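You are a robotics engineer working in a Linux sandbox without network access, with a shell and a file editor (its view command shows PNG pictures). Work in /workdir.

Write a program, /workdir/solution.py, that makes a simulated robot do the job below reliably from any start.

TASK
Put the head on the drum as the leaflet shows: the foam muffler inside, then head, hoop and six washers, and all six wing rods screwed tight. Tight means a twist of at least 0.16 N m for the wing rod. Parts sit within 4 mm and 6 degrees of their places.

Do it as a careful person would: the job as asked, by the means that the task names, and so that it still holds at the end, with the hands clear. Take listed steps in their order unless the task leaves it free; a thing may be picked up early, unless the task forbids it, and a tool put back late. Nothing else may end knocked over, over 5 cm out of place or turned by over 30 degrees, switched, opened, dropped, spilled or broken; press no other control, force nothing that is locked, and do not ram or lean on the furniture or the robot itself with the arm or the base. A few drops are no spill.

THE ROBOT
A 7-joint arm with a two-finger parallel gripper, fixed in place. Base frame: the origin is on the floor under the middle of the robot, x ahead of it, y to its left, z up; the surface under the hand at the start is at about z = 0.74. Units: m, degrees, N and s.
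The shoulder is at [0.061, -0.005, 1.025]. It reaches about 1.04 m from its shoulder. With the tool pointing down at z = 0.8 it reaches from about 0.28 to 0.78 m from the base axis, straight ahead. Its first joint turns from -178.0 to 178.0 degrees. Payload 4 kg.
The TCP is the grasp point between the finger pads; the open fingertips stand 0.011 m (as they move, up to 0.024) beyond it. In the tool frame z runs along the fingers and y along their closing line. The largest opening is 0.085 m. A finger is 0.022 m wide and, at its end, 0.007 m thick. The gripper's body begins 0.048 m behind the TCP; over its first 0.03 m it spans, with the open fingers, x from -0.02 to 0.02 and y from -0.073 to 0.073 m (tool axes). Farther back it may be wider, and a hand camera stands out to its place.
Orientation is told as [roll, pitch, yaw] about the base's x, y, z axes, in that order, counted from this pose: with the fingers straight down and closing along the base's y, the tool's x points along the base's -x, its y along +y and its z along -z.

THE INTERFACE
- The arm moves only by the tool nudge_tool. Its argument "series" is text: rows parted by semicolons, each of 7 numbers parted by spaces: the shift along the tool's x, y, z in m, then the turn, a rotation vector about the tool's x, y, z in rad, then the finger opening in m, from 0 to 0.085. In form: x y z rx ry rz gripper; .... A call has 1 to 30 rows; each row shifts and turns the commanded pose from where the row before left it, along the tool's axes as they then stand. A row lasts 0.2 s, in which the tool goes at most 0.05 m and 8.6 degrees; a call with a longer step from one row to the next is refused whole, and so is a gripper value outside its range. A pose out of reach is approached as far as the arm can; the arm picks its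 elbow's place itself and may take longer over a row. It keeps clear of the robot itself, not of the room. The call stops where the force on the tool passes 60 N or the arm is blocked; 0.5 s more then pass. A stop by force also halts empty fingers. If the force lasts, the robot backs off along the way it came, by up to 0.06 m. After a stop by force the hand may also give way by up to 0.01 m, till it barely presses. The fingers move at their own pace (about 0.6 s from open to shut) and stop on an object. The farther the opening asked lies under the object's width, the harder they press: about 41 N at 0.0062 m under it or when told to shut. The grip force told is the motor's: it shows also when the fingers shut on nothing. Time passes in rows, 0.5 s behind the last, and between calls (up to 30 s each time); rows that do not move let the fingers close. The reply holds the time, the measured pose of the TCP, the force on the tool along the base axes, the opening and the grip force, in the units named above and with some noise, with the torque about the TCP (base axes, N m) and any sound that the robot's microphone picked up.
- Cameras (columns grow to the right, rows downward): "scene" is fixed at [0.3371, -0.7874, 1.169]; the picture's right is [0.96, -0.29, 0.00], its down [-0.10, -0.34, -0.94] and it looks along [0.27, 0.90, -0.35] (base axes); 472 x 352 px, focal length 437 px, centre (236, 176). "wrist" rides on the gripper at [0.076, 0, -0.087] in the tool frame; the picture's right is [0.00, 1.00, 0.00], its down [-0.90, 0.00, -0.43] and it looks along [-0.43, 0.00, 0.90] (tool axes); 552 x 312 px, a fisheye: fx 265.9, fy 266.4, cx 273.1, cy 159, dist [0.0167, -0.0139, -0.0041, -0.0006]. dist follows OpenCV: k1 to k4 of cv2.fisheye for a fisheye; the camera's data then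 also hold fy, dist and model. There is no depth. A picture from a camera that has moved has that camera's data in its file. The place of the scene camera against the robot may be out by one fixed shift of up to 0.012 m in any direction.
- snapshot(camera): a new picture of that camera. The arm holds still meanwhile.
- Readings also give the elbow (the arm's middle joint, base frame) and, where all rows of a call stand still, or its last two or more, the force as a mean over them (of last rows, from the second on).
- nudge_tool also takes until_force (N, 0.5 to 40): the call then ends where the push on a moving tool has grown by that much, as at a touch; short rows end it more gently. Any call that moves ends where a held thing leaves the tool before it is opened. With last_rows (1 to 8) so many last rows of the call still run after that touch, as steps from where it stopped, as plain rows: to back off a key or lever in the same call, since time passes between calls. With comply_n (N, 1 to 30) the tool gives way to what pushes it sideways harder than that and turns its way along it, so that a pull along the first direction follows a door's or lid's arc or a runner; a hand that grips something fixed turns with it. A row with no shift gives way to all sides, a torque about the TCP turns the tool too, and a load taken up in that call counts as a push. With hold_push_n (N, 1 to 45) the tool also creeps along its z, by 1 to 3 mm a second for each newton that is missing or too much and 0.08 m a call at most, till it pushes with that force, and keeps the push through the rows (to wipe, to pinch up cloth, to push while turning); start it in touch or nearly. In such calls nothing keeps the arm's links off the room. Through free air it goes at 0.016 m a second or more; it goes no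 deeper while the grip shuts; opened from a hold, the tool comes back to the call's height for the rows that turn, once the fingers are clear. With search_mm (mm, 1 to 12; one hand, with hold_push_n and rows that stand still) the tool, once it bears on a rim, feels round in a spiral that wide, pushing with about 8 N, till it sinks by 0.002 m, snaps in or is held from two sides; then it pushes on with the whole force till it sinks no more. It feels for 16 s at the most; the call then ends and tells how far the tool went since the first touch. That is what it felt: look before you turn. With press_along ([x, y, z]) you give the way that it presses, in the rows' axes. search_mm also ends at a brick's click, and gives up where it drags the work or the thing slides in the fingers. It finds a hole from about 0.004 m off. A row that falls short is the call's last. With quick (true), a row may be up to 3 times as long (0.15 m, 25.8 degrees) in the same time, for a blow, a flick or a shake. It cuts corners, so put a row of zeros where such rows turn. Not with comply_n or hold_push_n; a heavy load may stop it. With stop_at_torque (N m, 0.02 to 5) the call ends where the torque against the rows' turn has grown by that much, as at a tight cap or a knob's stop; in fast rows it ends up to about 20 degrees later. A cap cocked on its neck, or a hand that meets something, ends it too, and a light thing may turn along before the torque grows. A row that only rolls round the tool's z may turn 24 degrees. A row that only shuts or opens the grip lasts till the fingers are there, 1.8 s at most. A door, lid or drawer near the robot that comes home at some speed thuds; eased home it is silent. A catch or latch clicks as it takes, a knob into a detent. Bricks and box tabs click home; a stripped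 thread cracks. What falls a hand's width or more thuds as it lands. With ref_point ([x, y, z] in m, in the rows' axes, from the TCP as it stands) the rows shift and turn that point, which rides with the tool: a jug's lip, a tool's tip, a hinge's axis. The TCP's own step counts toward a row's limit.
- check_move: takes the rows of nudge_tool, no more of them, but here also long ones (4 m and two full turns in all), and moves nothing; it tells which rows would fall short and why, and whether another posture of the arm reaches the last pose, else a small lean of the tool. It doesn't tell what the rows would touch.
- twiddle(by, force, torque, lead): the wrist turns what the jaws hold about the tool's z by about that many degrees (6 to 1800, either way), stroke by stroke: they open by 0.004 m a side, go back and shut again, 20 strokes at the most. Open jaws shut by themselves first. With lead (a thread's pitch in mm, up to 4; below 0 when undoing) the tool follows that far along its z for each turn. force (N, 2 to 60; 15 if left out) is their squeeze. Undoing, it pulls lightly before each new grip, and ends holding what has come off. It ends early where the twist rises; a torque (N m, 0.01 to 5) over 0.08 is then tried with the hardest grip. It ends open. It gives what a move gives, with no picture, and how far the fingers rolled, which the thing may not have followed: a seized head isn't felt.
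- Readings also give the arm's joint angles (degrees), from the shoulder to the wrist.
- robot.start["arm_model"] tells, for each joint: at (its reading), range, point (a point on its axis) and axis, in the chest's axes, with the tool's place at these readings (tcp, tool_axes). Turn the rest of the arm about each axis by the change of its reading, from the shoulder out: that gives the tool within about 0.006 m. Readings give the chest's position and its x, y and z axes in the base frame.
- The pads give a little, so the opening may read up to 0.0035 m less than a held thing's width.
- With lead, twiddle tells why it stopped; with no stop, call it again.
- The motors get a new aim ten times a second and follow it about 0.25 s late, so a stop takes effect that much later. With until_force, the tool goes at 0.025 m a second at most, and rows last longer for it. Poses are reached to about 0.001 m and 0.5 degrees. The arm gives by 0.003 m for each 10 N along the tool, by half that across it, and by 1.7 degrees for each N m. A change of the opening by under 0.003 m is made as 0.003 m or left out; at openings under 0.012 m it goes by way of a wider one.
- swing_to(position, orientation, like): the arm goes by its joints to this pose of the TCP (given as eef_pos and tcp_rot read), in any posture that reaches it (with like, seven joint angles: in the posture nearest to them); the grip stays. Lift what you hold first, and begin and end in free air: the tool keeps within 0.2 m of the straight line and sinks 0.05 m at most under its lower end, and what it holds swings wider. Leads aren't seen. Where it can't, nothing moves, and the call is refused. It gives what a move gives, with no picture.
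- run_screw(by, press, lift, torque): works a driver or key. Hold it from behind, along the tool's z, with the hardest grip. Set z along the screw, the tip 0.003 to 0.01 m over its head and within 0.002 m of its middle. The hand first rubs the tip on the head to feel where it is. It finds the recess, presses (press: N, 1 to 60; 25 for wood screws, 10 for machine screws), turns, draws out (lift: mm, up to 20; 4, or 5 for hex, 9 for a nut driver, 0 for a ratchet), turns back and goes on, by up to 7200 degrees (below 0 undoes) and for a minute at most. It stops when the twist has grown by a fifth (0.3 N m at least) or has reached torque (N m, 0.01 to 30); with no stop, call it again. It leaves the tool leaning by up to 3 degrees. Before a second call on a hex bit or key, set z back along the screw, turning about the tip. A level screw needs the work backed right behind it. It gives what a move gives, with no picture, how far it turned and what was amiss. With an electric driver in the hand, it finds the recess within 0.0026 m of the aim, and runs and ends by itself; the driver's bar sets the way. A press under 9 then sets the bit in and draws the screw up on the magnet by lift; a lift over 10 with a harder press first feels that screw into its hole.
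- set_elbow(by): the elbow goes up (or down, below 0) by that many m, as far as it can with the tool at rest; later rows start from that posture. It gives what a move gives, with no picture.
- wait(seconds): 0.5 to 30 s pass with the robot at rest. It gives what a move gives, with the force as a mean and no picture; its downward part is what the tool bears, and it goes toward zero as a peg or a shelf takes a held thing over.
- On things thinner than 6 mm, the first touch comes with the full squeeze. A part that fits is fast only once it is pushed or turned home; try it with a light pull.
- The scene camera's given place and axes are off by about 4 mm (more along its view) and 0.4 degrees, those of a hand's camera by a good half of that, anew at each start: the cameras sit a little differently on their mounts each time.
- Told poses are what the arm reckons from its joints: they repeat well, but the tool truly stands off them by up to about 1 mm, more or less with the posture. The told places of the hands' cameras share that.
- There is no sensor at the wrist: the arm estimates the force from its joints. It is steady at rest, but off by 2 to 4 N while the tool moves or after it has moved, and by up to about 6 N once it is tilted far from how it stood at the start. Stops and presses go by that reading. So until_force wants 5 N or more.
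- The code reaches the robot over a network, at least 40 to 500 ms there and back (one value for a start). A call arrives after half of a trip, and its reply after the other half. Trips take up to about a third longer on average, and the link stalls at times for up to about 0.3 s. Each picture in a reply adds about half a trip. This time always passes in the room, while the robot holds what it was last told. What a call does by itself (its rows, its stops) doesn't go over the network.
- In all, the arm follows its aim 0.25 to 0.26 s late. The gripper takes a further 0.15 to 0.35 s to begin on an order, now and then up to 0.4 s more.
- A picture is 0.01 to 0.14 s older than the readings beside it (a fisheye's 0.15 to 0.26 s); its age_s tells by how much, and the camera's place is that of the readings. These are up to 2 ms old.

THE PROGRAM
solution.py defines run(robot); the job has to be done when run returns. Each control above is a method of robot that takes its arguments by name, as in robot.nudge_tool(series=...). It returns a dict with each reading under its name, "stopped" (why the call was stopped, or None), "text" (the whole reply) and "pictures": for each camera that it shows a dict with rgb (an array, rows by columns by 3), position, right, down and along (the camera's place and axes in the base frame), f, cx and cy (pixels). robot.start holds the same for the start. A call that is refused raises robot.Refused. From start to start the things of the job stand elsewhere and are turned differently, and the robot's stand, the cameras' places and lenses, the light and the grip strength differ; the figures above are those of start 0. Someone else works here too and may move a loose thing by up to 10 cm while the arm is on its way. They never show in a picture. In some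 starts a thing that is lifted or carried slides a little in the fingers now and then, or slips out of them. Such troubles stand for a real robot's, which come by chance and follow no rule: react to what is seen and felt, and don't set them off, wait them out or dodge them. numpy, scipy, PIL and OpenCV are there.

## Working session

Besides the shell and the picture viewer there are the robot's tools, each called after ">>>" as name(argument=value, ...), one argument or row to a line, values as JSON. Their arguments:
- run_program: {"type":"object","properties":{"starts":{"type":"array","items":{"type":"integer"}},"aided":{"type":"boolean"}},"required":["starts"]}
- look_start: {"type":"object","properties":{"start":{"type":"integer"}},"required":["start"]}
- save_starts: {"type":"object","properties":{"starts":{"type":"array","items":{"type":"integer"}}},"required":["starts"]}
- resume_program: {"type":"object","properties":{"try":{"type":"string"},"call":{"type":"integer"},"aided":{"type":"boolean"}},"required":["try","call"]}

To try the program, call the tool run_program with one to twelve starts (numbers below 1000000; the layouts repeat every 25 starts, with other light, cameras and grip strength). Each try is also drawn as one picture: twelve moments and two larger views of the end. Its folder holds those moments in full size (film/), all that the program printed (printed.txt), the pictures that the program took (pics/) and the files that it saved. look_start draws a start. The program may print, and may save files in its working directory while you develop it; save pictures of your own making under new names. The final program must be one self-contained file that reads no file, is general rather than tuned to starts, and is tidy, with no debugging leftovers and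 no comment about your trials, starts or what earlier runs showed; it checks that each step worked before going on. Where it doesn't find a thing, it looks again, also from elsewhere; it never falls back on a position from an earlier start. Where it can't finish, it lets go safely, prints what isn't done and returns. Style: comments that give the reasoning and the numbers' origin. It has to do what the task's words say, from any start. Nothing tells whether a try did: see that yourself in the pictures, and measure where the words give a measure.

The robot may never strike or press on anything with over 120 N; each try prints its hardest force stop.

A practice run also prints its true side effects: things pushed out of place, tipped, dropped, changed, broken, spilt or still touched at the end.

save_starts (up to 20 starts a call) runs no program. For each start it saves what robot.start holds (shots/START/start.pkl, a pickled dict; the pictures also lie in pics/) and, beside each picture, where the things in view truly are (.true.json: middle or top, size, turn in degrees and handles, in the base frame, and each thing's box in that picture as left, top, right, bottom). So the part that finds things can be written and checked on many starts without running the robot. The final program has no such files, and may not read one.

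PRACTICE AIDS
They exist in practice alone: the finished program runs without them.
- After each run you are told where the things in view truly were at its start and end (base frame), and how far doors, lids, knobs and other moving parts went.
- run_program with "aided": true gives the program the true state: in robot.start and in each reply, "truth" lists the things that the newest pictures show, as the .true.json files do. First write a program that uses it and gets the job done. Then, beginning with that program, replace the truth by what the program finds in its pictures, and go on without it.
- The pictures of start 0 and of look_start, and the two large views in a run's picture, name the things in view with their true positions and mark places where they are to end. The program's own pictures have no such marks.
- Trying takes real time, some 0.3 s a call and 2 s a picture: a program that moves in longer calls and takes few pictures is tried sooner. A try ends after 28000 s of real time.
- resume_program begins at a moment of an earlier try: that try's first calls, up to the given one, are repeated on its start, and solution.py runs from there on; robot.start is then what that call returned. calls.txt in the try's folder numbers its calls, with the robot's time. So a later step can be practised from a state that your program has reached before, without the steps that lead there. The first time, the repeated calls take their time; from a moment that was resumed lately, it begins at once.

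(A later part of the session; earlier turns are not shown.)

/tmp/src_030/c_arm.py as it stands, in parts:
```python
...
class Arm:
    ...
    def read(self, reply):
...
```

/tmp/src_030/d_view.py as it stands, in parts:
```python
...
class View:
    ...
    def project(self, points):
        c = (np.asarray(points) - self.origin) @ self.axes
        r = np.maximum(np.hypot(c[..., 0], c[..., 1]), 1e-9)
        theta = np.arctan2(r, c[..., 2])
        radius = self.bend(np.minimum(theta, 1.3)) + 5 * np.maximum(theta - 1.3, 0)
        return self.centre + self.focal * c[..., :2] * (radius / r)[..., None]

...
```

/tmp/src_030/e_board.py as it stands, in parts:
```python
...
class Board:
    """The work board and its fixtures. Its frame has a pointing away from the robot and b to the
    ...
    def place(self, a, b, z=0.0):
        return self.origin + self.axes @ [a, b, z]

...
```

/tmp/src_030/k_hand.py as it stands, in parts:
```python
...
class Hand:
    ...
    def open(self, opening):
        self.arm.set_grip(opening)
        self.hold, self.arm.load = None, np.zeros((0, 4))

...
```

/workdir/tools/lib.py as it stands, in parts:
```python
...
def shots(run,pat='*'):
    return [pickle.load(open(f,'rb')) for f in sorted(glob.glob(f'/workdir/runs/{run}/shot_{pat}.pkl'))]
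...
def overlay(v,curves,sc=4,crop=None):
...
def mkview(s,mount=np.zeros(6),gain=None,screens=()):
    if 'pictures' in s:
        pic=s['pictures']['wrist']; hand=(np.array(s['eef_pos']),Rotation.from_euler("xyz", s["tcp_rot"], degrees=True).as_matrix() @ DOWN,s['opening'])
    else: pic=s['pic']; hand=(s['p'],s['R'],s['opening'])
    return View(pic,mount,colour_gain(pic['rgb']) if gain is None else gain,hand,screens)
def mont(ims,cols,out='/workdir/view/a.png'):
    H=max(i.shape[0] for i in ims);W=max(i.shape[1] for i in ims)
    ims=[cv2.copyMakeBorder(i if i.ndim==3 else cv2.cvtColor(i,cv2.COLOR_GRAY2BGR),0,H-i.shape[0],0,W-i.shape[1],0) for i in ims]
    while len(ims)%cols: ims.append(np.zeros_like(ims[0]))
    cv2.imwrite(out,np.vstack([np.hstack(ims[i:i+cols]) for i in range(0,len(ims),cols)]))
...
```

```bash
cd /workdir && cat src/i_plan.py
```

```text
# ---------------------------------------------------------------------------- planning grasps

class Hold:
    """A way to take a thing: the tool's pose, the thing's width between the pads, the opening to come in
    with, the way out, the thing's pose and its bulk as balls, the opening to shut to, and how far the
    opening may then read off the width."""

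    def __init__(self, p, R, width, opening, way, thing_p, thing_R, balls, squeeze=0.0, slack=0.004):
        self.p, self.R, self.width, self.opening, self.way = p, R, width, opening, way
        self.balls, self.squeeze, self.slack, self.crowded = balls, squeeze, slack, False
        self.inner_p, self.inner_R = R.T @ (thing_p - p), R.T @ thing_R

    def load(self):
        return np.column_stack([self.inner_p + self.balls[:, :3] @ self.inner_R.T, self.balls[:, 3]])

    def tool_pose(self, p, R):
        """Where the tool has to be for the thing to have this pose."""
        axes = R @ self.inner_R.T
        return p - axes @ self.inner_p, axes

    def thing_pose(self, p, R):
        return p + R @ self.inner_p, R @ self.inner_R


def patch(half, low, high):
    return np.array([(u, s) for u in np.arange(0.0005 - half, half, 0.001) for s in np.arange(low, high, 0.001)])


class Face:
    """Where the pads can bear on a small thing: the width between them, the turns of the closing line about
    the thing's z, the face as points (a millimetre apart, across and along that z), how many of them make
    a sure hold, and points that the pads must stay off. `origin` and `axes` may replace the thing's frame."""

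    def __init__(self, width, rolls, points, enough, off_limits=np.zeros((0, 2)), origin=(0, 0, 0), axes=np.eye(3)):
        self.width, self.rolls, self.points, self.enough = width, rolls, points, enough
        self.off_limits, self.origin, self.axes = off_limits, origin, axes

    def holds(self, thing):
        """Tool poses that put the pads on this face and point downward: the places, the axes, how sure each
        hold is (up to 1), and a number shared by those with the same axes."""
        shifts = np.array([(x, z) for x in np.arange(-0.012, 0.0121, 0.002) for z in np.arange(-0.012, 0.0121, 0.001)])
        p, R, middle = thing.p + thing.R @ self.origin, thing.R @ self.axes, self.points.mean(0)
        found = []
        for roll, swing in product(self.rolls, range(-180, 180, 15)):
            axes = R @ turn(UP, roll - 90) @ turn([0, 1, 0], swing)
            if axes[2, 2] > -0.4 or abs(axes[2, 1]) > 0.45:
                continue
            c, s = heading(swing)[:2]

            def covered(plane):
                across, along = ((plane - middle) @ [[c, s], [-s, c]]).T
                return ((np.abs(across - shifts[:, :1]) < 0.011) & (along < shifts[:, 1:])).sum(1)

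            sure = np.minimum(covered(self.points) / self.enough, 1) * (covered(self.off_limits) == 0)
            for (x, z), value in zip(shifts[sure > 0.65], sure[sure > 0.65]):
                tcp = p + R[:, 2] * middle[1] + axes @ [x, 0, z - tip_reach(self.width)]
                # Of equally sure holds, those in the middle of the pads forgive most.
                found.append((tcp, axes, value - 5 * abs(x) - 2 * abs(z - 0.006), roll * 1000 + swing))
        return [np.array(column) for column in zip(*found)]


# A rod can be taken by its wing's ends or flats, by its shank or, as a last resort, from wing to tip.
ENDS = Face(0.032, [0, 180], patch(0.0035, -0.0045, 0.004), 50)
FLATS = Face(0.007, [90, 270], patch(0.015, -0.0065, 0.006), 150, patch(0.006, 0.012, 0.024))
SHANK = Face(0.0045, range(0, 360, 15), patch(0.005, 0.026, 0.054), 170, patch(0.008, 0.0, 0.025))
LENGTH = Face(0.065, [90, 270], patch(0.002, -0.0015, 0.002), 21, origin=(0, 0, 0.0255), axes=turn([1, 0, 0], 90))
# A washer can be taken by its round side, or from its top to its stem.
ROUND_SIDE = Face(0.016, range(0, 360, 15), patch(0.002, -0.004, 0.0045), 32)
HEIGHT = Face(0.012, [90, 270], patch(0.003, -0.003, 0.003), 36, origin=(0, 0, 0.0015), axes=turn([1, 0, 0], 90))


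def small_holds(thing, faces, fixed, loose, arm, upright):
    """Holds on a rod or a washer that the hand can reach and leave, best first. `fixed` solids must not be
    touched, but the fingertips may go down to a floor; `loose` ones are avoided where that can be. With
    `upright`, holds count less the more the tool would have to lean to stand the thing up."""
    options = []
    for face in faces:
        columns = face.holds(thing)
        if not columns:
            continue
        opening = max(face.width + 0.008, 0.015)
        hand = hand_shape(opening)
        fine = clearance(columns[0], columns[1], hand_shape(face.width)[TIP_CORNERS], fixed) > -0.0002
        places, axes, sure, group = [column[fine] for column in columns]
        if not len(places):
            continue
        room = clearance(places + UP * 0.003, axes, hand, fixed)
        elbow_room = clearance(places + UP * 0.003, axes, hand, loose)
        lean = np.degrees(np.arccos(np.minimum(-axes[:, 2, 2], 1)))
        merit = 3 * sure + 700 * np.minimum(room, 0.003) + 600 * np.clip(elbow_room, -0.003, 0.003) - (lean / 50) ** 2
        if upright:
            merit -= (np.degrees(np.arccos(np.clip(axes[:, :, 2] @ thing.axis, -1, 1))) / 55) ** 2
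            merit += 0.7 * (axes[:, :, 0] @ thing.axis > -0.3)         # the camera sees the tip
        merit[room < 0.0012] = -np.inf
        for g in np.unique(group):
            i = np.flatnonzero(group == g)[np.argmax(merit[group == g])]
            if np.isfinite(merit[i]):
                options.append((merit[i], places[i], axes[i], face.width, opening, elbow_room[i]))
    lying = clearance(thing.p, thing.R, thing.BALLS, fixed)
    for merit, p, R, width, opening, elbow_room in sorted(options, key=lambda option: -option[0]):
        if not arm.reaches(p, R):
            continue
        for way in [UP] if thing.hole is not None else [UP, -R[:, 2], unit(UP - 3 * at(R[:, 2], 0))]:
            path = np.array([way * d for d in (0.008, 0.016, 0.025, 0.035, 0.05)]
                            + [way * 0.05 + UP * h for h in (0.02, 0.05)])
            if clearance(p + path, R, hand_shape(opening), fixed).min() > 0.001 \
                    and clearance(p + path, R, hand_shape(opening), loose).min() > min(elbow_room, 0.001) - 0.001 \
                    and clearance(thing.p + path, thing.R, thing.BALLS, fixed).min() > min(lying, 0) - 0.001 \
                    and arm.reaches(p + path[-2], R):
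                hold = Hold(p, R, width, opening, way, thing.p, thing.R, thing.BALLS)
                hold.crowded = elbow_room < 0
                yield hold
                break


def ranked(holds, fixed, arm, least_gap):
    """Of (cost, hold) pairs, the holds that the hand can come in to and lift from, best first."""
    options = []
    for cost, hold in holds:
        path = hold.p + np.outer([0, 0.012, 0.025, 0.05], hold.way)
        gap = clearance(path, hold.R, hand_shape(hold.opening), fixed).min()
        postures = arm.postures(hold.p, hold.R) if gap > least_gap else []
        if postures and arm.reaches(path[-1], hold.R):
            options.append((cost + 4000 * max(0.008 - gap, 0) + arm.strain(postures[0]), len(options), hold))
    return [hold for *_, hold in sorted(options)]


def muffler_holds(p, R):
    """(Cost, hold) pairs for the muffler: across its round side or, where it lies, across its ends."""
    balls = np.array([(0, 0, z, 0.029) for z in (-0.015, 0.015)])
    slants = [(0, 0)] + list(product((15, 30, 45, 60, 70), (0, 180)))
    for yaw, (lean, roll) in product(bearing(R[:, 2]) + np.arange(0, 360, 15), slants):
        axes = tool(yaw, lean, roll)
        along = abs(axes[:, 1] @ R[:, 2])
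        if (along < 0.1 or along > 0.99) and (lean < 50 or abs(R[2, 2]) < 0.5):
            # The pads bear over the middle of a lying muffler and on the upper half of a standing one.
            tcp = p - axes[:, 2] * 0.008 + R[:, 2] * R[2, 2] * 0.006
            width = 0.055 if along < 0.1 else 0.061
            yield 0.3 * lean, Hold(tcp, axes, width, width + 0.02, UP, p, R, balls, width - 0.017)


def head_holds(p, R):
    """(Cost, hold) pairs for the head: one pad 10 mm under its ring and one on top. The hand's body keeps
    off the table only if the fingers point down a little; the head tips into line as they shut."""
    balls = balls_of(np.vstack([ring(0.1, -0.007), ring(0.05, -0.007, n=12)]), 0.008)
    for azimuth in range(0, 360, 4):
        for dip in (23, 30):
            under = p + R @ (-0.107 * heading(azimuth) - 0.013 * UP)
            across = R @ (np.sin(np.radians(dip)) * heading(azimuth) + np.cos(np.radians(dip)) * UP)
            for side in (1, -1):
                axes = R @ tool(azimuth, 90 - dip, 90 * side)
                tcp, up = under + across * 0.009 + axes[:, 2] * (0.01 - tip_reach(0.018)), axes[:, 1] * side
                yield 10 * (dip - 23), Hold(tcp, axes, 0.014, 0.036, -axes[:, 2], tcp + 0.0045 * up + 0.1195 * axes[:, 2],
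                                            frame(up, np.cross(up, axes[:, 2])), balls, slack=0.01)


def hoop_holds(p, R, floor):
    """(Cost, hold) pairs for the hoop: from above, on its wall between two ears, best where that lies highest.
    16 mm under its top, the wall steps out by 4 mm into a skirt. The hoop's weight would pry a weak grip off
    the bare wall, so the pads go down to the skirt if the floor inside the hoop lets them."""
    balls = balls_of(np.vstack([ring(0.105, -0.006), six()]), 0.01)
    for azimuth in range(30, 360, 60):
        room = (p + R @ (0.104 * heading(azimuth)))[2] + 0.0145 - floor
        depth, width = (min(room, 0.022), 0.007) if room > 0.0195 else (0.012, 0.003)
        wall = R @ ((0.103 + width / 2) * heading(azimuth) + UP * (0.016 - depth + tip_reach(width)))
        for side in (90, -90):
            yield -8000 * wall[2] - 4000 * depth, Hold(p + wall, R @ tool(azimuth + side), width, 0.026, R[:, 2], p, R, balls)


def best_placing(hold, poses, solids, arm, least_gap):
    """Of the thing's poses (cost, place, axes), the number of the one that the hand can best bring it down to
    and let go at; None if there is none."""
    options = []
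    for k, (cost, p, R) in enumerate(poses):
        p, R = hold.tool_pose(p, R)
        gap = clearance(p + np.outer([0, 0.02], UP), R, hand_shape(hold.opening), solids).min()
        if gap > least_gap:
            # The last joint is near its limit when the camera is on the robot's side of the tool.
            inward = -unit(at(p, 0)) @ R[:, 0]
            options.append((cost + 4000 * max(0.008 - gap, 0) + 10 * inward, k, p, R))
    found, start = [], (arm.postures(hold.p, hold.R) + [arm.q])[0]
    for cost, k, p, R in sorted(options, key=lambda option: option[0]):
        postures = arm.postures(p, R)
        if postures and arm.reaches(p + UP * 0.04, R):
            found.append((cost + min(arm.strain(q, start) for q in postures), k))
            if len(found) == 25:
                break
    return min(found)[1] if found else None
```

```bash
cd /workdir && cat src/j_bench.py; sed -n 80,214p src/h_things.py
```

```text
# ---------------------------------------------------------------------------- looking about

class Bench:
    """What is known of the things on the table, and the ways to look at them."""

    def __init__(self, robot):
        self.robot, self.arm = robot, Arm(robot)
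        self.mount = np.zeros(6)
        self.gain = colour_gain(robot.start["pictures"]["wrist"]["rgb"])
        self.board = self.shell = self.head = self.hoop = self.muffler = None
        self.rods, self.cloths = [], []
        self.washers, self.screwed = {}, {}     # on the drum, by the number of the lug

    def parts(self):
        """The drum's parts as solids, but for the rods."""
        solids = []
        if self.shell is not None:
            p, R = self.shell
            solids += [post(p, Board.TOP, 0.829, 0.1015, 0.0945),
                       post(p, Board.TOP, SHELL_FLOOR + 0.003, 0.1)]
            solids += [Box(p + R @ (lug * 0.94) - UP * 0.02, R @ turn(UP, 60 * k), [0.016, 0.008, 0.02])
                       for k, lug in enumerate(six())]
        if self.head is not None:
            p, R = self.head
            solids += [Cylinder(p - 0.013 * R[:, 2], p, 0.107)]
        if self.hoop is not None:
            p, R = self.hoop
            solids += [Cylinder(p - 0.014 * R[:, 2], p + 0.016 * R[:, 2], 0.106, 0.103)]
            solids += [Cylinder(p + R @ (ear - 0.003 * UP), p + R @ ear, 0.012) for ear in six()]
        if self.muffler is not None:
            p, R = self.muffler
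            solids += [Cylinder(p - 0.0305 * R[:, 2], p + 0.0305 * R[:, 2], 0.0275)]
        return solids + [post(p, EAR_TOP, EAR_TOP + 0.009, 0.008) for p in self.washers.values()]

    def chrome(self):
        """What looks like a loose rod but is none, as convex parts: the hoop, the lugs and the standing rods."""
        (p, R), (centre, axes) = self.hoop, self.shell
        wall = [np.vstack([barrel(r, -0.015, 0.017, 36)[[k, (k + 1) % 36, k + 36, (k + 1) % 36 + 36]]
                           for r in (0.101, 0.11)]) for k in range(36)]
        return ([p + part @ R.T for part in wall + [ear + ring(0.014, n=8) for ear in six()]]
                + [centre + (lug + barrel(0.009, -0.04, 0, 8)) @ axes.T for lug in six()]
                + [part for rod in self.standing() for part in rod.parts()])

    def racked(self):
        return sorted([rod for rod in self.rods if rod.hole is not None], key=lambda rod: rod.hole)

    def standing(self):
        return self.racked() + list(self.screwed.values())

    def fixed(self):
        """All that the hand must not touch."""
        rods = [solid for rod in self.standing() for solid in rod.solids]
        return self.board.solids + [self.board.leaflet] + self.parts() + rods

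    def loose(self):
        """What takes no harm from a light touch."""
        return self.cloths + [solid for rod in self.rods if rod.hole is None for solid in rod.solids]

    def solids(self):
        return self.fixed() + self.loose() if self.board else []

    def lugs(self):
        return self.shell[0] + six() @ self.shell[1].T

    def ears(self):
        return self.hoop[0] + six() @ self.hoop[1].T

    def free_places(self, room):
        """Places on the table before the board with that much room about them, each with a cost."""
        places = self.board.grid((-0.27, -0.3), (-0.22, 0.4), 0.04, [TABLE])
        gap = np.min([solid.distance(places + UP * 0.02) for solid in self.solids()], 0)
        return [(300 * max(0.1 - g, 0), p) for g, p in zip(gap, places) if g > room and 0.4 < np.hypot(*p[:2]) < 0.62]

    def go(self, p, R):
        self.arm.travel(p, R, self.solids())

    def picture(self, screened=False):
        """A picture from where the hand is. `screened` takes the shell and the head to hide what is behind."""
        arm = self.arm
        arm.rest()          # the picture is up to 0.26 s older than the readings
        screens = list(self.board.solids) if self.board else []
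        if screened:
            screens += [post(self.shell[0], Board.TOP, 0.829, 0.1015),
                        Cylinder(self.head[0] - 0.013 * self.head[1][:, 2], self.head[0], 0.107)]
        reply = self.robot.snapshot(camera="wrist")
        KEEP(self, reply)
        return View(reply["pictures"]["wrist"], self.mount, self.gain, (arm.p, arm.R, arm.opening), screens)

    def vantage(self, eye, target, yaws):
        """A pose of the tool that has its camera at the eye and the target clear of the fingers in the
        picture, or None. The camera is best on the far side of the tool, for the last joint's sake."""
        arm, solids, hand = self.arm, self.solids(), hand_shape(0.085)
        options = [tool(bearing(eye) + 180 + yaw, -lean) for yaw in yaws for lean in (12, 2, 24, -10, 36, -22, 48)]
        if len(yaws) > 1 and abs(arm.q[6]) < 70 and arm.aim_R[2, 2] < -0.85:
            options.insert(0, arm.aim_R)
        found = []
        for R in options:
            x, y, z = R.T @ unit(target - eye)
            p = eye - R @ CAMERA
            if 5 < np.degrees(np.arctan2(-x, z)) < 29 and abs(y) < 0.45 and clearance(p, R, hand, solids) > 0.016:
                found += [(arm.kin.awkward(q), len(found), p, R) for q in arm.postures(p, R)[:1]]
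                if found and (found[-1][0] < 20 or len(found) == 4):
                    break
        return min(found)[2:] if found else None

    def looks(self, target, offsets, most=9, screened=False, yaws=(0, 25, -25, 50, -50, 80, -80, 115, -115)):
        """Pictures of the target from these offsets in the board's axes, or from higher up or nearer to the
        robot if need be; but no two from nearly the same place."""
        views = []
        for offset in offsets:
            eye = target + self.board.axes @ offset
            eyes = [eye + UP * up - unit(at(eye, 0)) * back for up, back in
                    ((0, 0), (0.02, 0), (0, 0.03), (0.04, 0), (0.02, 0.06), (0.07, 0.03), (0.04, 0.12), (0.1, 0.2))]
            poses = (self.vantage(eye, target, yaws) for eye in eyes
                     if all(angle(eye - target, view.origin - target) > 14 for view in views))
            pose = next(filter(None, poses), None)
            if pose is not None:
                self.arm.grip = 0.085
                self.go(*pose)
                views.append(self.picture(screened))
            if len(views) == most:
                break
        if not views:
            raise Mishap("there is no place to look from")
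        return views

    def look_down(self, target, yaws=None):
        """A picture of a small thing with the tool upright and the camera all but straight over it. Thus an
        error in its height hardly shifts it, and the camera's own error is the same wherever it is used."""
        options = []
        for yaw in yaws or bearing(target) + np.arange(90, 271, 30):
            R = tool(yaw)
            p = target + UP * 0.175 + R @ ([0.015, 0, 0] - CAMERA)
            postures = self.arm.postures(p, R)
            if postures and clearance(p, R, hand_shape(round(self.arm.grip, 3)), self.solids()) > 0.008:
                options.append((self.arm.strain(postures[0]) + 0.2 * abs(postures[0][6]), yaw, p, R))
        if not options:
            return self.looks(target, [(0, 0, 0.18)])[0]
        self.go(*min(options, key=lambda option: option[0])[2:])
        return self.picture()

    def look_at_lug(self, k, height, other_way=False):
        """A picture from over lug k, always with the tool turned the same way, unless the other is asked for."""
        lug = at(self.lugs()[k], height)
        outward = bearing(lug - self.shell[0])
        yaws = sorted((outward, outward + 180), key=lambda yaw: abs(wrap(yaw - bearing(lug) - 180)))
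        return self.look_down(lug, [yaws[other_way]])

    @staticmethod
    def sight(view, shape, pose, k):
        """Where lug or ear k of a part at about this pose shows, and the share of its outline that does."""
        axes = pose[1] @ turn(UP, 60 * k)
        p, _, share = fit([view], shape, pose[0], axes, [0.003, 0.003, 0, 0, 0, 0], (6, 4, 2, 2))
        return p + 0.121 * axes[:, 0], share

    def measure_lugs(self):
        """Betters the shell's pose by close looks at two opposite lugs, while the hoop doesn't yet hide them."""
        (near, clear), (far, sharp) = [self.sight(self.look_at_lug(k, LUG_TOP), LUG, self.shell, k) for k in (3, 0)]
        LUGLOG(self, near, far, clear, sharp)
        if min(clear, sharp) > 0.5 and abs(np.linalg.norm(far - near) - 0.242) < 0.003:
            self.shell = (near + far) / 2, turn(UP, bearing(far - near))

    def find_the_board(self):
        """The board from the first picture or, failing that, from pictures all round."""
        views = [self.picture()]
        board, share = find_board(views)
        for azimuth in (0, 45, -45, 85, -85):
            if share > 0.28:
                break
            self.go(0.5 * heading(azimuth) + UP * 1.08, tool(azimuth + 180, -15))
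            views.append(self.picture())
            board, share = find_board(views)
        if share <= 0.28:
            raise Failed("the work board is not in sight")
        self.set_board(board)

    def set_board(self, board):
        """Until they are looked at, the big parts are taken to be where the board has room for them."""
        self.board = board
        self.shell = board.place(0.035, 0, LUG_TOP), board.axes
        self.hoop = board.place(0.025, -0.295, EAR_ON_BOARD), board.axes
        self.head = board.place(0.022, 0.295, FILM_ON_PEDESTAL), board.axes

    def calibrate(self):
        views = []
        for shift in (0.0, 0.03, -0.03):
            row = self.board.place(Board.ROW, -0.29 + shift, Board.STRIP_TOP)
            for yaw, offset in ((-85, (0, -0.03, 0.2)), (0, (0, 0, 0.18)), (85, (0, 0.03, 0.2))):
                views += self.looks(row, [offset], yaws=[yaw])
            result = calibrate(views, self.board)
            if result is not None:
                self.mount = result[0]
                self.set_board(result[1])
                return
        raise Failed("the washers are not in sight")

    def tour(self, wide):
        """Pictures of the table before the board and of the board about the rack or, with `wide`, of all."""
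        front = (-0.52, -0.38, -0.23, -0.08, 0.07, 0.21, 0.34, 0.47) if wide else (-0.22, -0.09, 0.05, 0.2, 0.33, 0.46)
        stops = [(-0.25, b) for b in front] + [(-0.085, b) for b in reversed(front) if wide or b > -0.1]
        stops += [(0.08, b) for b in front if wide]
        views = []
        for a, b in stops:
            with suppress(Mishap):      # the far corners may be out of reach
                views += self.looks(self.board.place(a + 0.02, b, 0.76), [(-0.02, 0, 0.25)], screened=True)
        return views

    def rods_in(self, views, corner, far_corner, least):
        """The loose rods that the pictures show in this part of the board's frame, the top of the drum included."""
        evidence, headed = [rod_evidence(view) for view in views], bool(self.head[0][2] > LUG_TOP)
        for view, image in zip(views, evidence):
            erase(view, image, [at(self.shell[0], 0) + barrel(0.103, Board.TOP, FILM_TOP)])     # it is glossy
            if headed:
                image += film_evidence(view, self.head[0])
            erase(view, image, self.chrome())
        floors = self.board.solids + [post(self.head[0], Board.TOP, FILM_TOP, 0.08)] * headed
        others = self.parts() + self.cloths + [solid for rod in self.racked() for solid in rod.solids]
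        return find_rods(views, evidence, self.board, corner, far_corner, floors, others, least)

    def check_hole(self, k, yaws=None):
        """Looks down on hole k of the rack, and notes and gives the rod in it, if any."""
        place = self.board.rack_holes[k] + UP * Rod.COLLAR
        rod = racked_rod(self.look_down(place, yaws), self.board, k)
        self.rods = [other for other in self.rods if other.hole != k] + [rod] * (rod is not None)
        SHOW(self, 'hole %d' % k, [rod] * (rod is not None))
        return rod

    def expect_rod(self, p):
        """Notes a place where a rod is to be looked for."""
        self.rods.append(Rod(p, frame([1, 0, 0], UP)))

    def first_look(self):
        self.find_the_board()
        self.calibrate()
        self.muffler = find_muffler(self.survey(), self.board, (-0.36, -0.4), (0.0, 0.4))

    def survey(self, wide=False):
        """Looks for the cloths and the rods; gives the pictures."""
        views = self.tour(wide)
        self.cloths = find_cloths(views, self.board)
        self.board = aligned(views, self.board)
        filled = [k for k, hole in enumerate(self.board.rack_holes) if all(seen_hole(v, hole) is None for v in views)]
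        self.rods = [rod for rod in map(self.check_hole, filled) if rod is not None]
        corners = ((-0.38, -0.62), (0.165, 0.6)) if wide else ((-0.35, -0.25), (0.03, 0.55))
        self.rods += self.rods_in(views, *corners, 250)
        SHOW(self, 'survey')
        return views

    def study(self, p, least):
        """Looks closely at the rods about a place, from the side that the rack doesn't hide, and gives the
        one nearest to it, if any has that score."""
        a, b, _ = self.board.local(p)
        side = 1 if a > Board.ROW else -1
        offsets = [(u * side, v, 0.155) for u, v in ((0.012, -0.055), (0.055, 0), (0.012, 0.055), (0, 0), (-0.05, 0))]
        views = self.looks(p, offsets, 3, screened=True)
        found = self.rods_in(views, (a - 0.075, b - 0.075), (a + 0.075, b + 0.075), least)
        self.rods = found + [rod for rod in self.rods if rod.hole is not None or np.linalg.norm(rod.p - p) > 0.035
                             and all(np.linalg.norm(rod.p - new.p) > 0.018 for new in found)]
        SHOW(self, 'study', found)
        return min([rod for rod in found if np.linalg.norm(rod.p - p) < 0.05],
                   key=lambda rod: np.linalg.norm(rod.p - p), default=None)

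    def over(self, p):
        return self.looks(p, [(-0.02, -0.06, 0.25), (-0.02, 0.06, 0.25), (-0.1, 0, 0.25)], 2)

    def locate(self, shape, guess):
        """Looks for the shell, the head or the hoop about the guess, then all over the board. Its pose is
        told so that the lugs keep their numbers, and the ears get those of their lugs."""
        places = [guess] + [self.board.place(a, b, guess[2]) for a in (0.02, -0.17) for b in (0.3, 0.15, 0, -0.15, -0.3)]
        for place in sorted(places, key=lambda place: np.linalg.norm(place - guess)):
            views = self.over(place)
            pose = find_round(views, shape, place)
            if pose is not None and np.linalg.norm((pose[0] - place)[:2]) > 0.03:
                views = self.over(pose[0])
                pose = find_round(views, shape, pose[0])
            if pose is not None:
                ROUND(self, shape, pose, views)
                sixths = round(wrap(bearing(self.shell[1][:, 0]) - bearing(pose[1][:, 0])) / 60)
                return pose[0], pose[1] @ turn(UP, 60 * sixths)
        raise Failed("a part of the drum is not in sight")

    def locate_shell(self):
        self.shell = self.locate(SHELL, self.shell[0])

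    def locate_drum(self):
        """Looks for the hoop on the drum anew. All that is in it has moved with it, and so has the shell if
        the move is more than the hoop's play."""
        old, was = self.hoop
        p, R = self.hoop = self.locate(DRUM, old)
        spin = turn(UP, bearing(R[:, 0]) - bearing(was[:, 0]))

        def moved(point):
            return at(p, old[2]) + spin @ (point - old)

        self.washers = {k: moved(washer) for k, washer in self.washers.items()}
        self.screwed = {k: Rod(moved(rod.p), spin @ rod.R) for k, rod in self.screwed.items()}
        if len(self.screwed) > 1 or np.linalg.norm((self.ears() - self.lugs())[:, :2], axis=1).max() > 0.008:
            self.shell = at(p, LUG_TOP), spin @ self.shell[1]
            self.head = at(p, FILM_TOP), np.eye(3)

    def locate_washer(self, guess, known):
        """Looks closely for a washer about the guess, or else all over the table first; but for none of
        those at the known places."""
        for _ in range(4):
            if guess is None:
                views, corners = self.tour(wide=True), ((-0.38, -0.62), (0.165, 0.6))
            else:
                views = self.looks(guess, [(0, -0.08, 0.15), (-0.08, 0, 0.15), (0, 0.08, 0.15), (0.08, 0, 0.15)], 3, True)
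                corners = self.board.local(guess)[:2] + [[-0.12], [0.12]]
            points = self.board.grid(*corners, 0.005, np.arange(TABLE + 0.004, 0.86, 0.004))
            washers = find_washers(views, points, self.board.solids + self.parts(),
                                   np.vstack([self.board.washer_seats, self.ears()]))
            washer = min([washer for washer in washers if all(np.linalg.norm(washer.p - p) > 0.008 for p in known)],
                         key=lambda washer: 0 if guess is None else np.linalg.norm(washer.p - guess), default=None)
            if washer is not None and guess is not None and np.linalg.norm(washer.p - guess) < 0.03:
                STRAY(self, washer)
                return washer
            guess = washer and washer.p
        raise Failed("a washer is missing")

    def locate_muffler(self, guess):
        """Looks closely for the muffler about the guess, or else all over the table first."""
        for _ in range(4):
            if guess is None:
                pose = find_muffler(self.tour(wide=True), self.board, (-0.38, -0.6), (0.2, 0.6))
            else:
                a, b, _ = self.board.local(guess)
                views = self.looks(guess, [(0, -0.07, 0.2), (-0.07, 0, 0.2), (0, 0.07, 0.2)])
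                pose = find_muffler(views, self.board, (a - 0.15, b - 0.2), (a + 0.15, b + 0.2))
                if pose is not None and np.linalg.norm(pose[0] - guess) < 0.04:
                    self.muffler = pose
                    MUFF(self, pose)
                    return
            guess = pose and pose[0]
        raise Failed("the muffler is not in sight")
            if share > 0.6 and view.sample(view.free, view.project(p + ring(0.01))).min() > 0.5:
                found.append(p)
    return found


def washer_near(view, place):
    """The washer about this place in a picture from above, if there is one, and whether it stands level."""
    red = [view.on_level(pixel, place[2]) for pixel, area in red_spots(view) if area > 60]
    p = min(red, key=lambda p: np.linalg.norm(p - place), default=None)
    if p is None or np.linalg.norm(p - place) > 0.02:
        return None, False
    _, R, share = fit([view], WASHER_TOP, p, np.eye(3), [0.002, 0.002, 0, 20, 20, 0], (3, 3, 2, 2, 2))
    LOG('      washer tilt %.1f share %.2f' % (angle(R[:, 2], UP), share))
    return fit([view], WASHER, p, np.eye(3), FLAT, (3, 2, 2))[0], angle(R[:, 2], UP) < 12 and share > 0.68


class Washer:
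    """A washer that lies about. Its frame sits in the middle of its body, with z toward the stem."""
    SHAPE = Shape(WASHER.parts + [barrel(0.0038, 0.0045, 0.0075)], "red")
    BALLS = balls_of(np.vstack([barrel(0.007, -0.0035, 0.0035, 12), ring(0.0028, 0.0065, n=6)]), 0.001)
    hole = None

    def __init__(self, p, R):
        self.p, self.R, self.axis = p, R, R[:, 2]


def find_washers(views, points, solids, holes):
    """The washers among these points. One that stands has the same outline either way up; it is upside down
    if there is no room for the stem under it."""
    gap = gaps(points[:, None], 0, solids)
    points = points[(gap > 0.002) & (gap < 0.013)]
    images = [cv2.GaussianBlur(np.float32(view.red > 0.25), (0, 0), 5) for view in views]
    resting = [-UP, *ring(0.56, -0.83, n=6), *ring(1, n=12)]       # on its stem, on stem and rim, on its side
    for spot in peaks(points, votes(views, images, points), 0.25, 0.014)[:25]:
        near = sorted([view for view in views if view.shows(spot, view.project(spot))],
                      key=lambda view: np.linalg.norm(view.origin - spot))[:3]
        p, R, share = max((fit(near, Washer.SHAPE, spot, frame(axis, [0.6, 0.7, 0.1]), [0.003] * 3 + [15] * 3,
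                               (8, 5, 3, 2, 2)) for axis in resting), key=lambda option: option[2])
        gap = clearance(p, R, Washer.BALLS, solids)
        LOG('      stray', p, R[:, 2].round(2), 'share %.2f gap %.4f' % (share, gap), len(near))
        if R[2, 2] < -0.95 and gap < -0.0015 and np.linalg.norm((holes - p)[:, :2], axis=1).min() > 0.003:
            R = R @ DOWN
        if len(near) > 1 and share > 0.55 and abs(gap) < 0.0045:
            yield Washer(p, R)


def wing_near(view, place):
    """The upright rod whose wing is about this place in a picture from above, or None."""
    def points(lengths, widths):
        return np.array([(sx * x, sy * y, -Rod.TOP) for x in lengths for y in widths for sx in (-1, 1) for sy in (-1, 1)])

    def paint(p, R, points):
        return view.sample(view.dusky, view.project(p - points @ R.T))

    def merit(p, R, share):     # the ends are a small part of the outline, but tell where the rod's axis is
        return share + 0.5 * np.mean(paint(p, R, points([0.0145], [0.001])) - paint(p, R, points([0.018], [0.001])))

    on, off = points(np.linspace(0.002, 0.014, 4), [0.0015]), points(np.linspace(0.002, 0.014, 4), [0.0065])
    options = []
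    for first in range(0, 180, 45):     # in the shade the chrome is dusky too, so each way round gets its fit
        p, R = seek([view], "dusky", marks((on, 1), (off, -1)), place, 0.009, range(first, first + 45, 5), [0])
        options += [fit([view], WING, p + R[:, 0] * along, frame(-UP, R[:, 1]), [0.002, 0.002, 0, 0, 0, 6], (4, 3, 2, 2))
                    for along in (-0.005, -0.0025, 0, 0.0025, 0.005)]
    p, R, share = max(options, key=lambda option: merit(*option))
    LOG('      wing share %.2f merit %.2f inside %.2f' % (share, merit(p, R, share), np.percentile(paint(p, R, on), 15)))
    return Rod(p, R) if merit(p, R, share) > 0.8 and np.percentile(paint(p, R, on), 15) > 0.25 else None


def calibrate(views, board):
    """The camera's seat error and the board's place that best explain where the row of washers shows in
    pictures taken with the hand turned different ways. None if too few washers show."""
    z, seen = Board.STRIP_TOP + 0.0045, []
    for view in views:
        for p in level_washers(view, z):
            k = np.argmin([np.linalg.norm(p - seat) for seat in board.washer_seats])
            if np.linalg.norm(p - board.washer_seats[k]) < 0.022:
                seen.append((view, k, view.project(p)))
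    if len(seen) < 8:
        return None
    # How far the camera may sit off (as stated), and the board as its outline gave it.
    play = np.array([0.002, 0.002, 0.003, 0.004, 0.004, 0.004, 0.1, 0.1, 10])

    def misses(x):
        for view in views:
            view.seat(x[:6] * play[:6])
        seats = board.moved(*(x[6:] * play[6:])).washer_seats
        return np.concatenate([(view.project(at(seats[k], z)) - pixel) / 0.3 for view, k, pixel in seen] + [x])

    x = least_squares(misses, np.zeros(9), loss="soft_l1").x
    LOG('cal', len(seen), np.abs(misses(x)[:-9]).mean() * .3, x * play)
    return x[:6] * play[:6], board.moved(*(x[6:] * play[6:]))


def aligned(views, board):
    """The board turned about its washers and shifted so that the rack's holes are where they show."""
    pairs = [(seat, seat, 0.1) for seat in board.washer_seats]
    pairs += [(hole, seen_hole(view, hole), 1) for view in views for hole in board.rack_holes]
    pairs = [pair for pair in pairs if pair[1] is not None]

    def misses(x):
        other = board.moved(*x)
        return np.concatenate([(other.place(*board.local(old)) - new)[:2] * weight / 0.0005
                               for old, new, weight in pairs])

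    LOG('aligned', len(pairs) - 6)
    return board.moved(*least_squares(misses, np.zeros(3), loss="cauchy", x_scale=[1e-3, 1e-3, 0.1]).x)


def find_muffler(views, board, corner, far_corner):
    """The muffler's pose, standing or lying in this part of the board's frame, or None."""
    points = board.grid(corner, far_corner, 0.008, [0.768, 0.784, 0.797, 0.83])
    scores = votes(views, [cv2.GaussianBlur(view.foam, (0, 0), 14) for view in views], points)
    for spot in peaks(points, scores, 0.3, 0.04)[:3]:
        near = sorted(views, key=lambda view: np.linalg.norm(view.origin - spot))[:3]
        options = [fit(near, MUFFLER, spot, R, [0.01] * 3 + [12] * 3, (14, 9, 5, 3, 2, 2))
                   for R in [np.eye(3)] + [frame(heading(yaw), UP) for yaw in range(0, 180, 30)]]
        p, R, share = max(options, key=lambda option: option[2])
        LOG('   muffler', np.round([o[2] for o in options], 2), p.round(4), round(angle(R[:, 2], UP)))
        if share > 0.36:        # in its black ring, half of its outline hardly shows
            if abs(R[2, 2]) > 0.85:
                upright = frame(R[:, 2] * np.sign(R[2, 2]), R[:, 1])
                p, R, share = fit(near, STANDING_MUFFLER, p, upright, [0.003] * 3 + [5] * 3, (3, 2, 2, 2))
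            return p, R
    return None


def find_cloths(views, board):
    """The cloths beyond either end of the board, as heaps."""
    heaps = []
    for near, far in ((0.42, 0.7), (-0.7, -0.42)):
        points = board.grid((-0.36, near), (0.2, far), 0.012, np.arange(0.746, 0.81, 0.012))
        points = points[votes(views, [view.cloth for view in views], points) > 0.55]
        if len(points):
            heaps.append(Heap(points, 0.008))
    return heaps
```

```bash
cd /workdir && awk '/starting rod 5/{f=1} f{print}' runs/030_start230/log.txt | cut -c1-170 | grep -v -E "rows|SWING" | head -60; cat tools/lib.py; sed -n 70,149p src/g_rods.py
```

```text
===== starting rod 5 t 2538.0 cpu 274
      washer tilt 3.7 share 0.76
  ear 4 shot 197 washer-ear [ 0.8 -0.8] 1.00 true ear-model [-0.4  0.9] ('true washer', array([ 0.3,  1.3, -1.5]), 0)
   round 0.76 0.70 [0.3507 0.4858 0.8271] tilt 2.6
  located hoop shot 199 [-0.1155 -0.0194  0.828 ] true-model [1.  0.7 0. ] tilt 0/0.0 yaw -0.4 | free 0.76 [-0.1  0.4 -0.7] tilt 1.3
aligned 12
survey shot 210 t 2603.2 cpu 289
      rod [-186  -97  748] hole None tilt 75 m 172 s 0.41 err [ 76.3  -8.7 -91.5] tilt 0 yaw 2
      rod [-203  -38  749] hole None tilt 81 m 117 s 0.53 err [ 22.7  20.8 -90.1] tilt 0 yaw 47
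      REJ [-163   91  759] hole None tilt 60 m 68 s 0.44 err [  5.8 -19.8 -26.7] tilt 180 yaw -16
      REJ [-164   91  763] hole None tilt 69 m 64 s 0.46 err [  4.8 -21.  -23.5] tilt 180 yaw 13
      REJ [-196   76  843] hole None tilt 89 m 32 s 0.35 err [-5.1 -5.3  4.1] tilt 0 yaw -81
      REJ [-263  502  750] hole None tilt 77 m 93 s 0.30 err [-221.2   49.8  -39.9] tilt 0 yaw 51
      REJ [-165   95  762] hole None tilt 99 m 40 s 0.36 err [  1.3 -18.8 -24.4] tilt 180 yaw 79
      REJ [-159  106  768] hole None tilt 75 m 52 s 0.33 err [ -2.2  -6.7 -18.2] tilt 180 yaw -89
      REJ [-166   88  767] hole None tilt 120 m 44 s 0.34 err [  5.5 -23.9 -19.4] tilt 180 yaw 75
study shot 213 t 2632.4 cpu 297
      rod [-186  -96  756] hole None tilt 86 m 188 s 0.39 err [ 75.7  -9.  -83.4] tilt 0 yaw -35
      REJ [-186  -99  766] hole None tilt 106 m 186 s 0.34 err [ 78.3 -10.8 -73.4] tilt 0 yaw 76
      REJ [-201  -78  750] hole None tilt 78 m 161 s 0.35 err [ 52.4  -6.5 -88.8] tilt 0 yaw 32
      REJ [-191  -41  747] hole None tilt 86 m 96 s 0.50 err [ 33.2  26.6 -92. ] tilt 0 yaw 37
      REJ [-190  -40  744] hole None tilt 89 m 97 s 0.43 err [ 33.2  27.6 -94.6] tilt 0 yaw 33
study shot 216 t 2657.4 cpu 309
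      REJ [-187  -98  765] hole None tilt 102 m 103 s 0.38 err [ 75.8 -10.6 -74.4] tilt 0 yaw 80
      REJ [-199  -82  758] hole None tilt 98 m 122 s 0.45 err [ 56.4  -8.  -81.1] tilt 0 yaw 53
      REJ [-202  -82  765] hole None tilt 113 m 119 s 0.43 err [ 54.4  -9.6 -73.6] tilt 0 yaw 31
      REJ [-187  -97  764] hole None tilt 87 m 103 s 0.36 err [ 75.2  -9.8 -75.4] tilt 0 yaw -33
      REJ [-187  -98  764] hole None tilt 101 m 103 s 0.37 err [ 75.9 -10.5 -74.6] tilt 0 yaw 81
      REJ [-196  -88  759] hole None tilt 96 m 100 s 0.46 err [ 62.9  -9.4 -79.5] tilt 0 yaw 63
      REJ [-196  -90  765] hole None tilt 98 m 98 s 0.46 err [ 64.2 -10.8 -74.3] tilt 0 yaw 65
      REJ [-178  -95  751] hole None tilt 79 m 69 s 0.43 err [ 80.   -2.2 -87.9] tilt 0 yaw -20
aligned 16
survey shot 227 t 2718.1 cpu 321
      rod [-185  -98  748] hole None tilt 74 m 176 s 0.40 err [ 77.3  -9.2 -91.1] tilt 0 yaw 12
      rod [-190  -42  743] hole None tilt 86 m 104 s 0.55 err [ 34.1  26.3 -96.1] tilt 0 yaw 33
      REJ [-165   92  758] hole None tilt 101 m 67 s 0.33 err [  3.4 -21.4 -28.3] tilt 180 yaw 71
      REJ [-165   92  759] hole None tilt 100 m 65 s 0.35 err [  3.2 -20.7 -26.7] tilt 180 yaw 75
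      REJ [-165   92  761] hole None tilt 67 m 69 s 0.41 err [  2.9 -21.  -25.2] tilt 180 yaw 11
      REJ [-166   91  769] hole None tilt 121 m 71 s 0.32 err [  3.5 -22.2 -17.1] tilt 180 yaw 85
      REJ [-165   92  761] hole None tilt 67 m 70 s 0.42 err [  3.7 -20.9 -25.4] tilt 180 yaw 18
study shot 230 t 2750.9 cpu 329
      REJ [-200  -82  762] hole None tilt 105 m 143 s 0.35 err [ 55.1  -8.4 -77.2] tilt 0 yaw 13
      REJ [-203  -80  769] hole None tilt 118 m 140 s 0.34 err [ 52.4  -9.2 -70.5] tilt 0 yaw 23
      REJ [-217  -58  757] hole None tilt 86 m 87 s 0.39 err [ 26.7  -3.4 -81.5] tilt 0 yaw 84
      REJ [-186  -97  765] hole None tilt 110 m 120 s 0.40 err [ 75.4  -9.3 -74.2] tilt 0 yaw 44
      REJ [-194  -89  766] hole None tilt 104 m 105 s 0.32 err [ 64.6  -9.9 -73.4] tilt 0 yaw 63
study shot 233 t 2776.1 cpu 336
      REJ [-202  -82  767] hole None tilt 118 m 111 s 0.42 err [ 54.3 -10.1 -71.9] tilt 0 yaw 34
      REJ [-199  -84  760] hole None tilt 99 m 114 s 0.44 err [ 57.7  -8.6 -79.2] tilt 0 yaw 62
      REJ [-191  -92  759] hole None tilt 99 m 49 s 0.44 err [ 69.2  -9.6 -80.3] tilt 0 yaw -30
      REJ [-196  -88  761] hole None tilt 104 m 102 s 0.41 err [ 62.6 -10.  -78.3] tilt 0 yaw 51
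      REJ [-191  -91  755] hole None tilt 86 m 52 s 0.37 err [ 68.8  -8.6 -84.4] tilt 0 yaw -70
      REJ [-190  -95  760] hole None tilt 103 m 46 s 0.44 err [ 71.5 -10.3 -78.8] tilt 0 yaw -27
aligned 16
survey shot 244 t 2834.7 cpu 351
      rod [-185  -98  750] hole None tilt 69 m 166 s 0.46 err [ 77.2  -9.8 -88.7] tilt 0 yaw 3
      rod [-189  -44  743] hole None tilt 90 m 97 s 0.56 err [ 35.8  26.1 -95.9] tilt 0 yaw 31
      REJ [-166   91  769] hole None tilt 120 m 66 s 0.34 err [  3.5 -22.4 -17. ] tilt 180 yaw 87
      REJ [-160   98  767] hole None tilt 92 m 57 s 0.36 err [  1.9 -13.  -19.1] tilt 180 yaw 62
      REJ [-165   91  763] hole None tilt 72 m 75 s 0.42 err [  3.5 -21.8 -22.9] tilt 180 yaw 26
import pickle,glob,sys,json
for f in sorted(glob.glob('/workdir/src/*.py'))+['/workdir/exp/hooks.py']: exec(compile(open(f).read(),f,'exec'))
LOG=print
np.set_printoptions(precision=4,suppress=True,linewidth=170)
def shots(run,pat='*'):
    return [pickle.load(open(f,'rb')) for f in sorted(glob.glob(f'/workdir/runs/{run}/shot_{pat}.pkl'))]
def circle(c,r,n=90):
    t=np.linspace(0,2*np.pi,n); return np.array(c)+r*np.stack([np.cos(t),np.sin(t),0*t],1)
def overlay(v,curves,sc=4,crop=None):
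    im=cv2.resize(np.clip(v.rgb,0,255).astype(np.uint8),None,fx=sc,fy=sc,interpolation=cv2.INTER_CUBIC)[:,:,::-1].copy()
    cols=[(0,255,0),(255,0,255),(255,255,0),(0,0,255),(255,0,0),(0,255,255)]
    for i,c in enumerate(curves):
        u=(v.project(c)+0.5)*sc-0.5
        for x,y in u:
            if abs(x)<1e4 and abs(y)<1e4: cv2.circle(im,(int(x*16),int(y*16)),16,cols[i%6],-1,cv2.LINE_AA,4)
    if crop is not None:
        x,y,w,h=crop; x=int(np.clip(x-w/2,0,v.width-w)); y=int(np.clip(y-h/2,0,v.height-h))
        im=im[y*sc:(y+h)*sc,x*sc:(x+w)*sc]
    return im
def layout(s):
    th={}
    for cam in ['scene','wrist']:
        for t in json.load(open(f'/workdir/shots/{s%25}/pics/000_{cam}.true.json'))['things']:
            th[(t['name'],tuple(t['centre']))]=t
    th=list(th.values()); yaw={5:45,6:-45}.get(s%25,0)
    sh=[t for t in th if any(n in t['name'] for n in ('shell','hoop','head'))][0]
    off=[0.035,0] if 'shell' in sh['name'] else [0.025,-0.295] if 'hoop' in sh['name'] else [0.022,0.295]
    return at(sh['centre'],0)-turn(UP,yaw)@[*off,0],yaw,th

def mkview(s,mount=np.zeros(6),gain=None,screens=()):
    if 'pictures' in s:
        pic=s['pictures']['wrist']; hand=(np.array(s['eef_pos']),Rotation.from_euler("xyz", s["tcp_rot"], degrees=True).as_matrix() @ DOWN,s['opening'])
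    else: pic=s['pic']; hand=(s['p'],s['R'],s['opening'])
    return View(pic,mount,colour_gain(pic['rgb']) if gain is None else gain,hand,screens)
def mont(ims,cols,out='/workdir/view/a.png'):
    H=max(i.shape[0] for i in ims);W=max(i.shape[1] for i in ims)
    ims=[cv2.copyMakeBorder(i if i.ndim==3 else cv2.cvtColor(i,cv2.COLOR_GRAY2BGR),0,H-i.shape[0],0,W-i.shape[1],0) for i in ims]
    while len(ims)%cols: ims.append(np.zeros_like(ims[0]))
    cv2.imwrite(out,np.vstack([np.hstack(ims[i:i+cols]) for i in range(0,len(ims),cols)]))
def u8(x,lo=0,hi=1): return np.clip((x-lo)/(hi-lo)*255,0,255).astype(np.uint8)
def bgr(v): return np.clip(v.rgb,0,255).astype(np.uint8)[:,:,::-1].copy()
class FakeRobot:
    class Refused(Exception): pass
    def __init__(s,start): s.start=pickle.load(open(f'/workdir/shots/{start%25}/start.pkl','rb'))
def bench_at(run,n):
    s=shots(run,'%03d'%n)[0]; b=Bench(FakeRobot(int(run.split('start')[1])))
    b.mount,b.gain=s['mount'],s['gain']; b.board=Board(*s['board'])
    b.shell,b.head,b.hoop,b.muffler=s['shell'],s['head'],s['hoop'],s['muffler']
    if b.head is not None and len(b.head)==3: b.head=(b.head,np.eye(3))
    if b.muffler is not None and len(b.muffler)==3: b.muffler=None
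    a=b.arm; a.p,a.R,a.q=s['p'],s['R'],s['q']; a.rebase()
    return b,s
    R = frame(heading(bearing(rod.axis)) + UP * np.tan(np.radians(6)), UP)
    for floor in (TABLE, Board.TOP, Board.RACK_TOP, FILM_TOP):
        p = at(rod.p, floor + 0.0042)
        if abs(rod.p[2] - p[2]) < 0.005 and angle(rod.axis, R[:, 2]) < 7 and abs(rod.R[2, 0]) < 0.2 \
                and abs(clearance(p, R, Rod.BALLS, solids)) < 0.001:
            flat = Rod(p, R, None, rod.merit).polished(views, [0.002, 0.002, 0, 0, 0, 5])
            return flat if flat.share > rod.share - 0.1 else rod
    return rod


def rod_evidence(view):
    return (cv2.GaussianBlur(view.rod, (0, 0), 1.0) - 0.4) * view.free


def film_evidence(view, centre):
    """The like for the top of the drum, where a rod is darker than the film and lighter than its black dot."""
    pixels = np.dstack(np.meshgrid(np.arange(view.width), np.arange(view.height)))
    radius, log = np.linalg.norm(view.on_level(pixels, centre[2]) - centre, axis=-1), view.log[..., 1]
    film, dot = (radius > 0.035) & (radius < 0.097) & (view.free > 0), (radius < 0.029) & (view.free > 0)
    odd = np.where(dot, log - np.median(log[dot] if dot.any() else 0), cv2.dilate(log * film, np.ones((25, 25))) - log)
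    return np.float32(np.clip((odd - 0.2) / 0.3, 0, 1) - 0.4) * (film | dot) * (view.red < 0.2)


def erase(view, image, parts):
    """Blanks what the picture shows of these convex parts."""
    mask = np.zeros(image.shape, np.uint8)
    for part in parts:
        cv2.fillConvexPoly(mask, cv2.convexHull(view.project(part).round().astype(np.int32)), 1)
    image[cv2.dilate(mask, np.ones((5, 5))) > 0] = 0


def seen_hole(view, hole):
    """Where an empty hole of the rack shows in the picture, if it does."""
    if angle(view.origin - hole, UP) < 35:
        p, _, share = fit([view], HOLE, hole, np.eye(3), [0.006, 0.006, 0, 0, 0, 0], (7, 4, 2, 2))
        around = view.project(p + ring(0.0055))        # bare wood, or it is a rod's neck in its collar
        if share > 0.85 and view.sample(view.free, around).min() > 0.5 and view.sample(view.rod, around).mean() < 0.25:
            return p
    return None


def racked_rod(view, board, k):
    """The rod that a picture from above shows in this hole of the rack, if any."""
    hole, axes = board.rack_holes[k], np.array([frame(-UP, heading(yaw)) for yaw in range(0, 180, 5)])
    place = hole + UP * Rod.COLLAR
    merit = rod_merit([view], [rod_evidence(view)], np.tile(place, (len(axes), 1)), axes)
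    rod = Rod(place, axes[merit.argmax()], k, merit.max()).polished([view], [0.002, 0.002, 0, 0, 0, 8])
    REJECT(rod, rod.merit > 25 and rod.share > 0.5)
    return rod if rod.merit > 25 and rod.share > 0.5 and seen_hole(view, hole) is None else None


def find_rods(views, evidence, board, corner, far_corner, floors, others, least):
    """All loose rods of at least that score whose wings are in this part of the board's frame, on the table or
    one of the floors, and not in one of the other things."""
    def blobs(points):
        return votes(views, [cv2.GaussianBlur(image, (0, 0), 3.5) for image in evidence], points)

    rods = []
    points = board.grid(corner, far_corner, 0.004, np.arange(TABLE + 0.004, 0.86, 0.005))
    # A wing is at most half its length off what it rests on, or a neck's length over the rack.
    gap = gaps(points[:, None], 0, floors)
    points = points[(gap > 0.002) & ((gap < 0.018) | (board.rack.distance(points) < 0.03))]
    points = points[gaps(points[:, None], 0, others) > 0.002]
    for spot in peaks(points, blobs(points), 0.05, 0.012)[:40]:
        near = [k for k, view in enumerate(views) if view.shows(spot, view.project(spot))]
        near = sorted(near, key=lambda k: np.linalg.norm(views[k].origin - spot))[:4]
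        if len(near) < 2 or blobs(spot[None])[0] < 0.04:        # it was part of a rod found before
            continue
        tries = []
        for seed in range(5):
            tries.append(loose_rod([views[k] for k in near], [evidence[k] for k in near], spot, floors + others, seed))
            rod = max(tries, key=lambda rod: rod.score)
            if rod.share > 0.65 or rod.merit < 25 * seed:       # plainly right, or nothing there
                break
        REJECT(rod, rod.merit > 90 and rod.share > 0.3 and rod.score > least)
        if rod.merit > 90 and rod.share > 0.3 and rod.score > least:
            rods.append(settled(rod, [views[k] for k in near], floors))
            for view, image in zip(views, evidence):
                erase(view, image, rods[-1].parts())
    return rods
```

```bash
cd /workdir && python3 - <<'EOF'
exec(open('tools/lib.py').read())
ims=[]
for n in list(range(200,211)):
    s=shots('030_start230','%03d'%n)[0]; v=mkview(s,s['mount'],s['gain']); b=Board(*s['board'])
    c=b.place(-.153,.108,.786); u=v.project(c)
    print(n,u.round(),[ (t['centre'],t['tilt'],t['yaw']) for t in s['truth'] if 'rod' in t['name'] and np.linalg.norm(np.array(t['centre'])-c)<.03])
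    if 40<u[0]<510 and 30<u[1]<280: ims.append(overlay(v,[],4,(u[0],u[1],130,110)))
mont(ims[:6],3)
EOF
```

```text
200 [18. 26.] [([0.234, 0.55, 0.786], 180, 136.0)]
201 [86.  2.] [([0.234, 0.55, 0.786], 180, 136.0)]
202 [214. -15.] [([0.234, 0.55, 0.786], 180, 136.0)]
203 [383.   1.] [([0.234, 0.55, 0.786], 180, 136.0)]
204 [487.  33.] [([0.234, 0.55, 0.786], 180, 136.0)]
205 [545.  63.] [([0.234, 0.55, 0.786], 180, 136.0)]
206 [432. 371.] [([0.234, 0.55, 0.786], 180, 136.0)]
207 [381. 340.] [([0.234, 0.55, 0.786], 180, 136.0)]
208 [297. 278.] [([0.234, 0.55, 0.786], 180, 136.0)]
209 [173. 165.] [([0.234, 0.55, 0.786], 180, 136.0)]
210 [89. 71.] [([0.234, 0.55, 0.786], 180, 136.0)]
```

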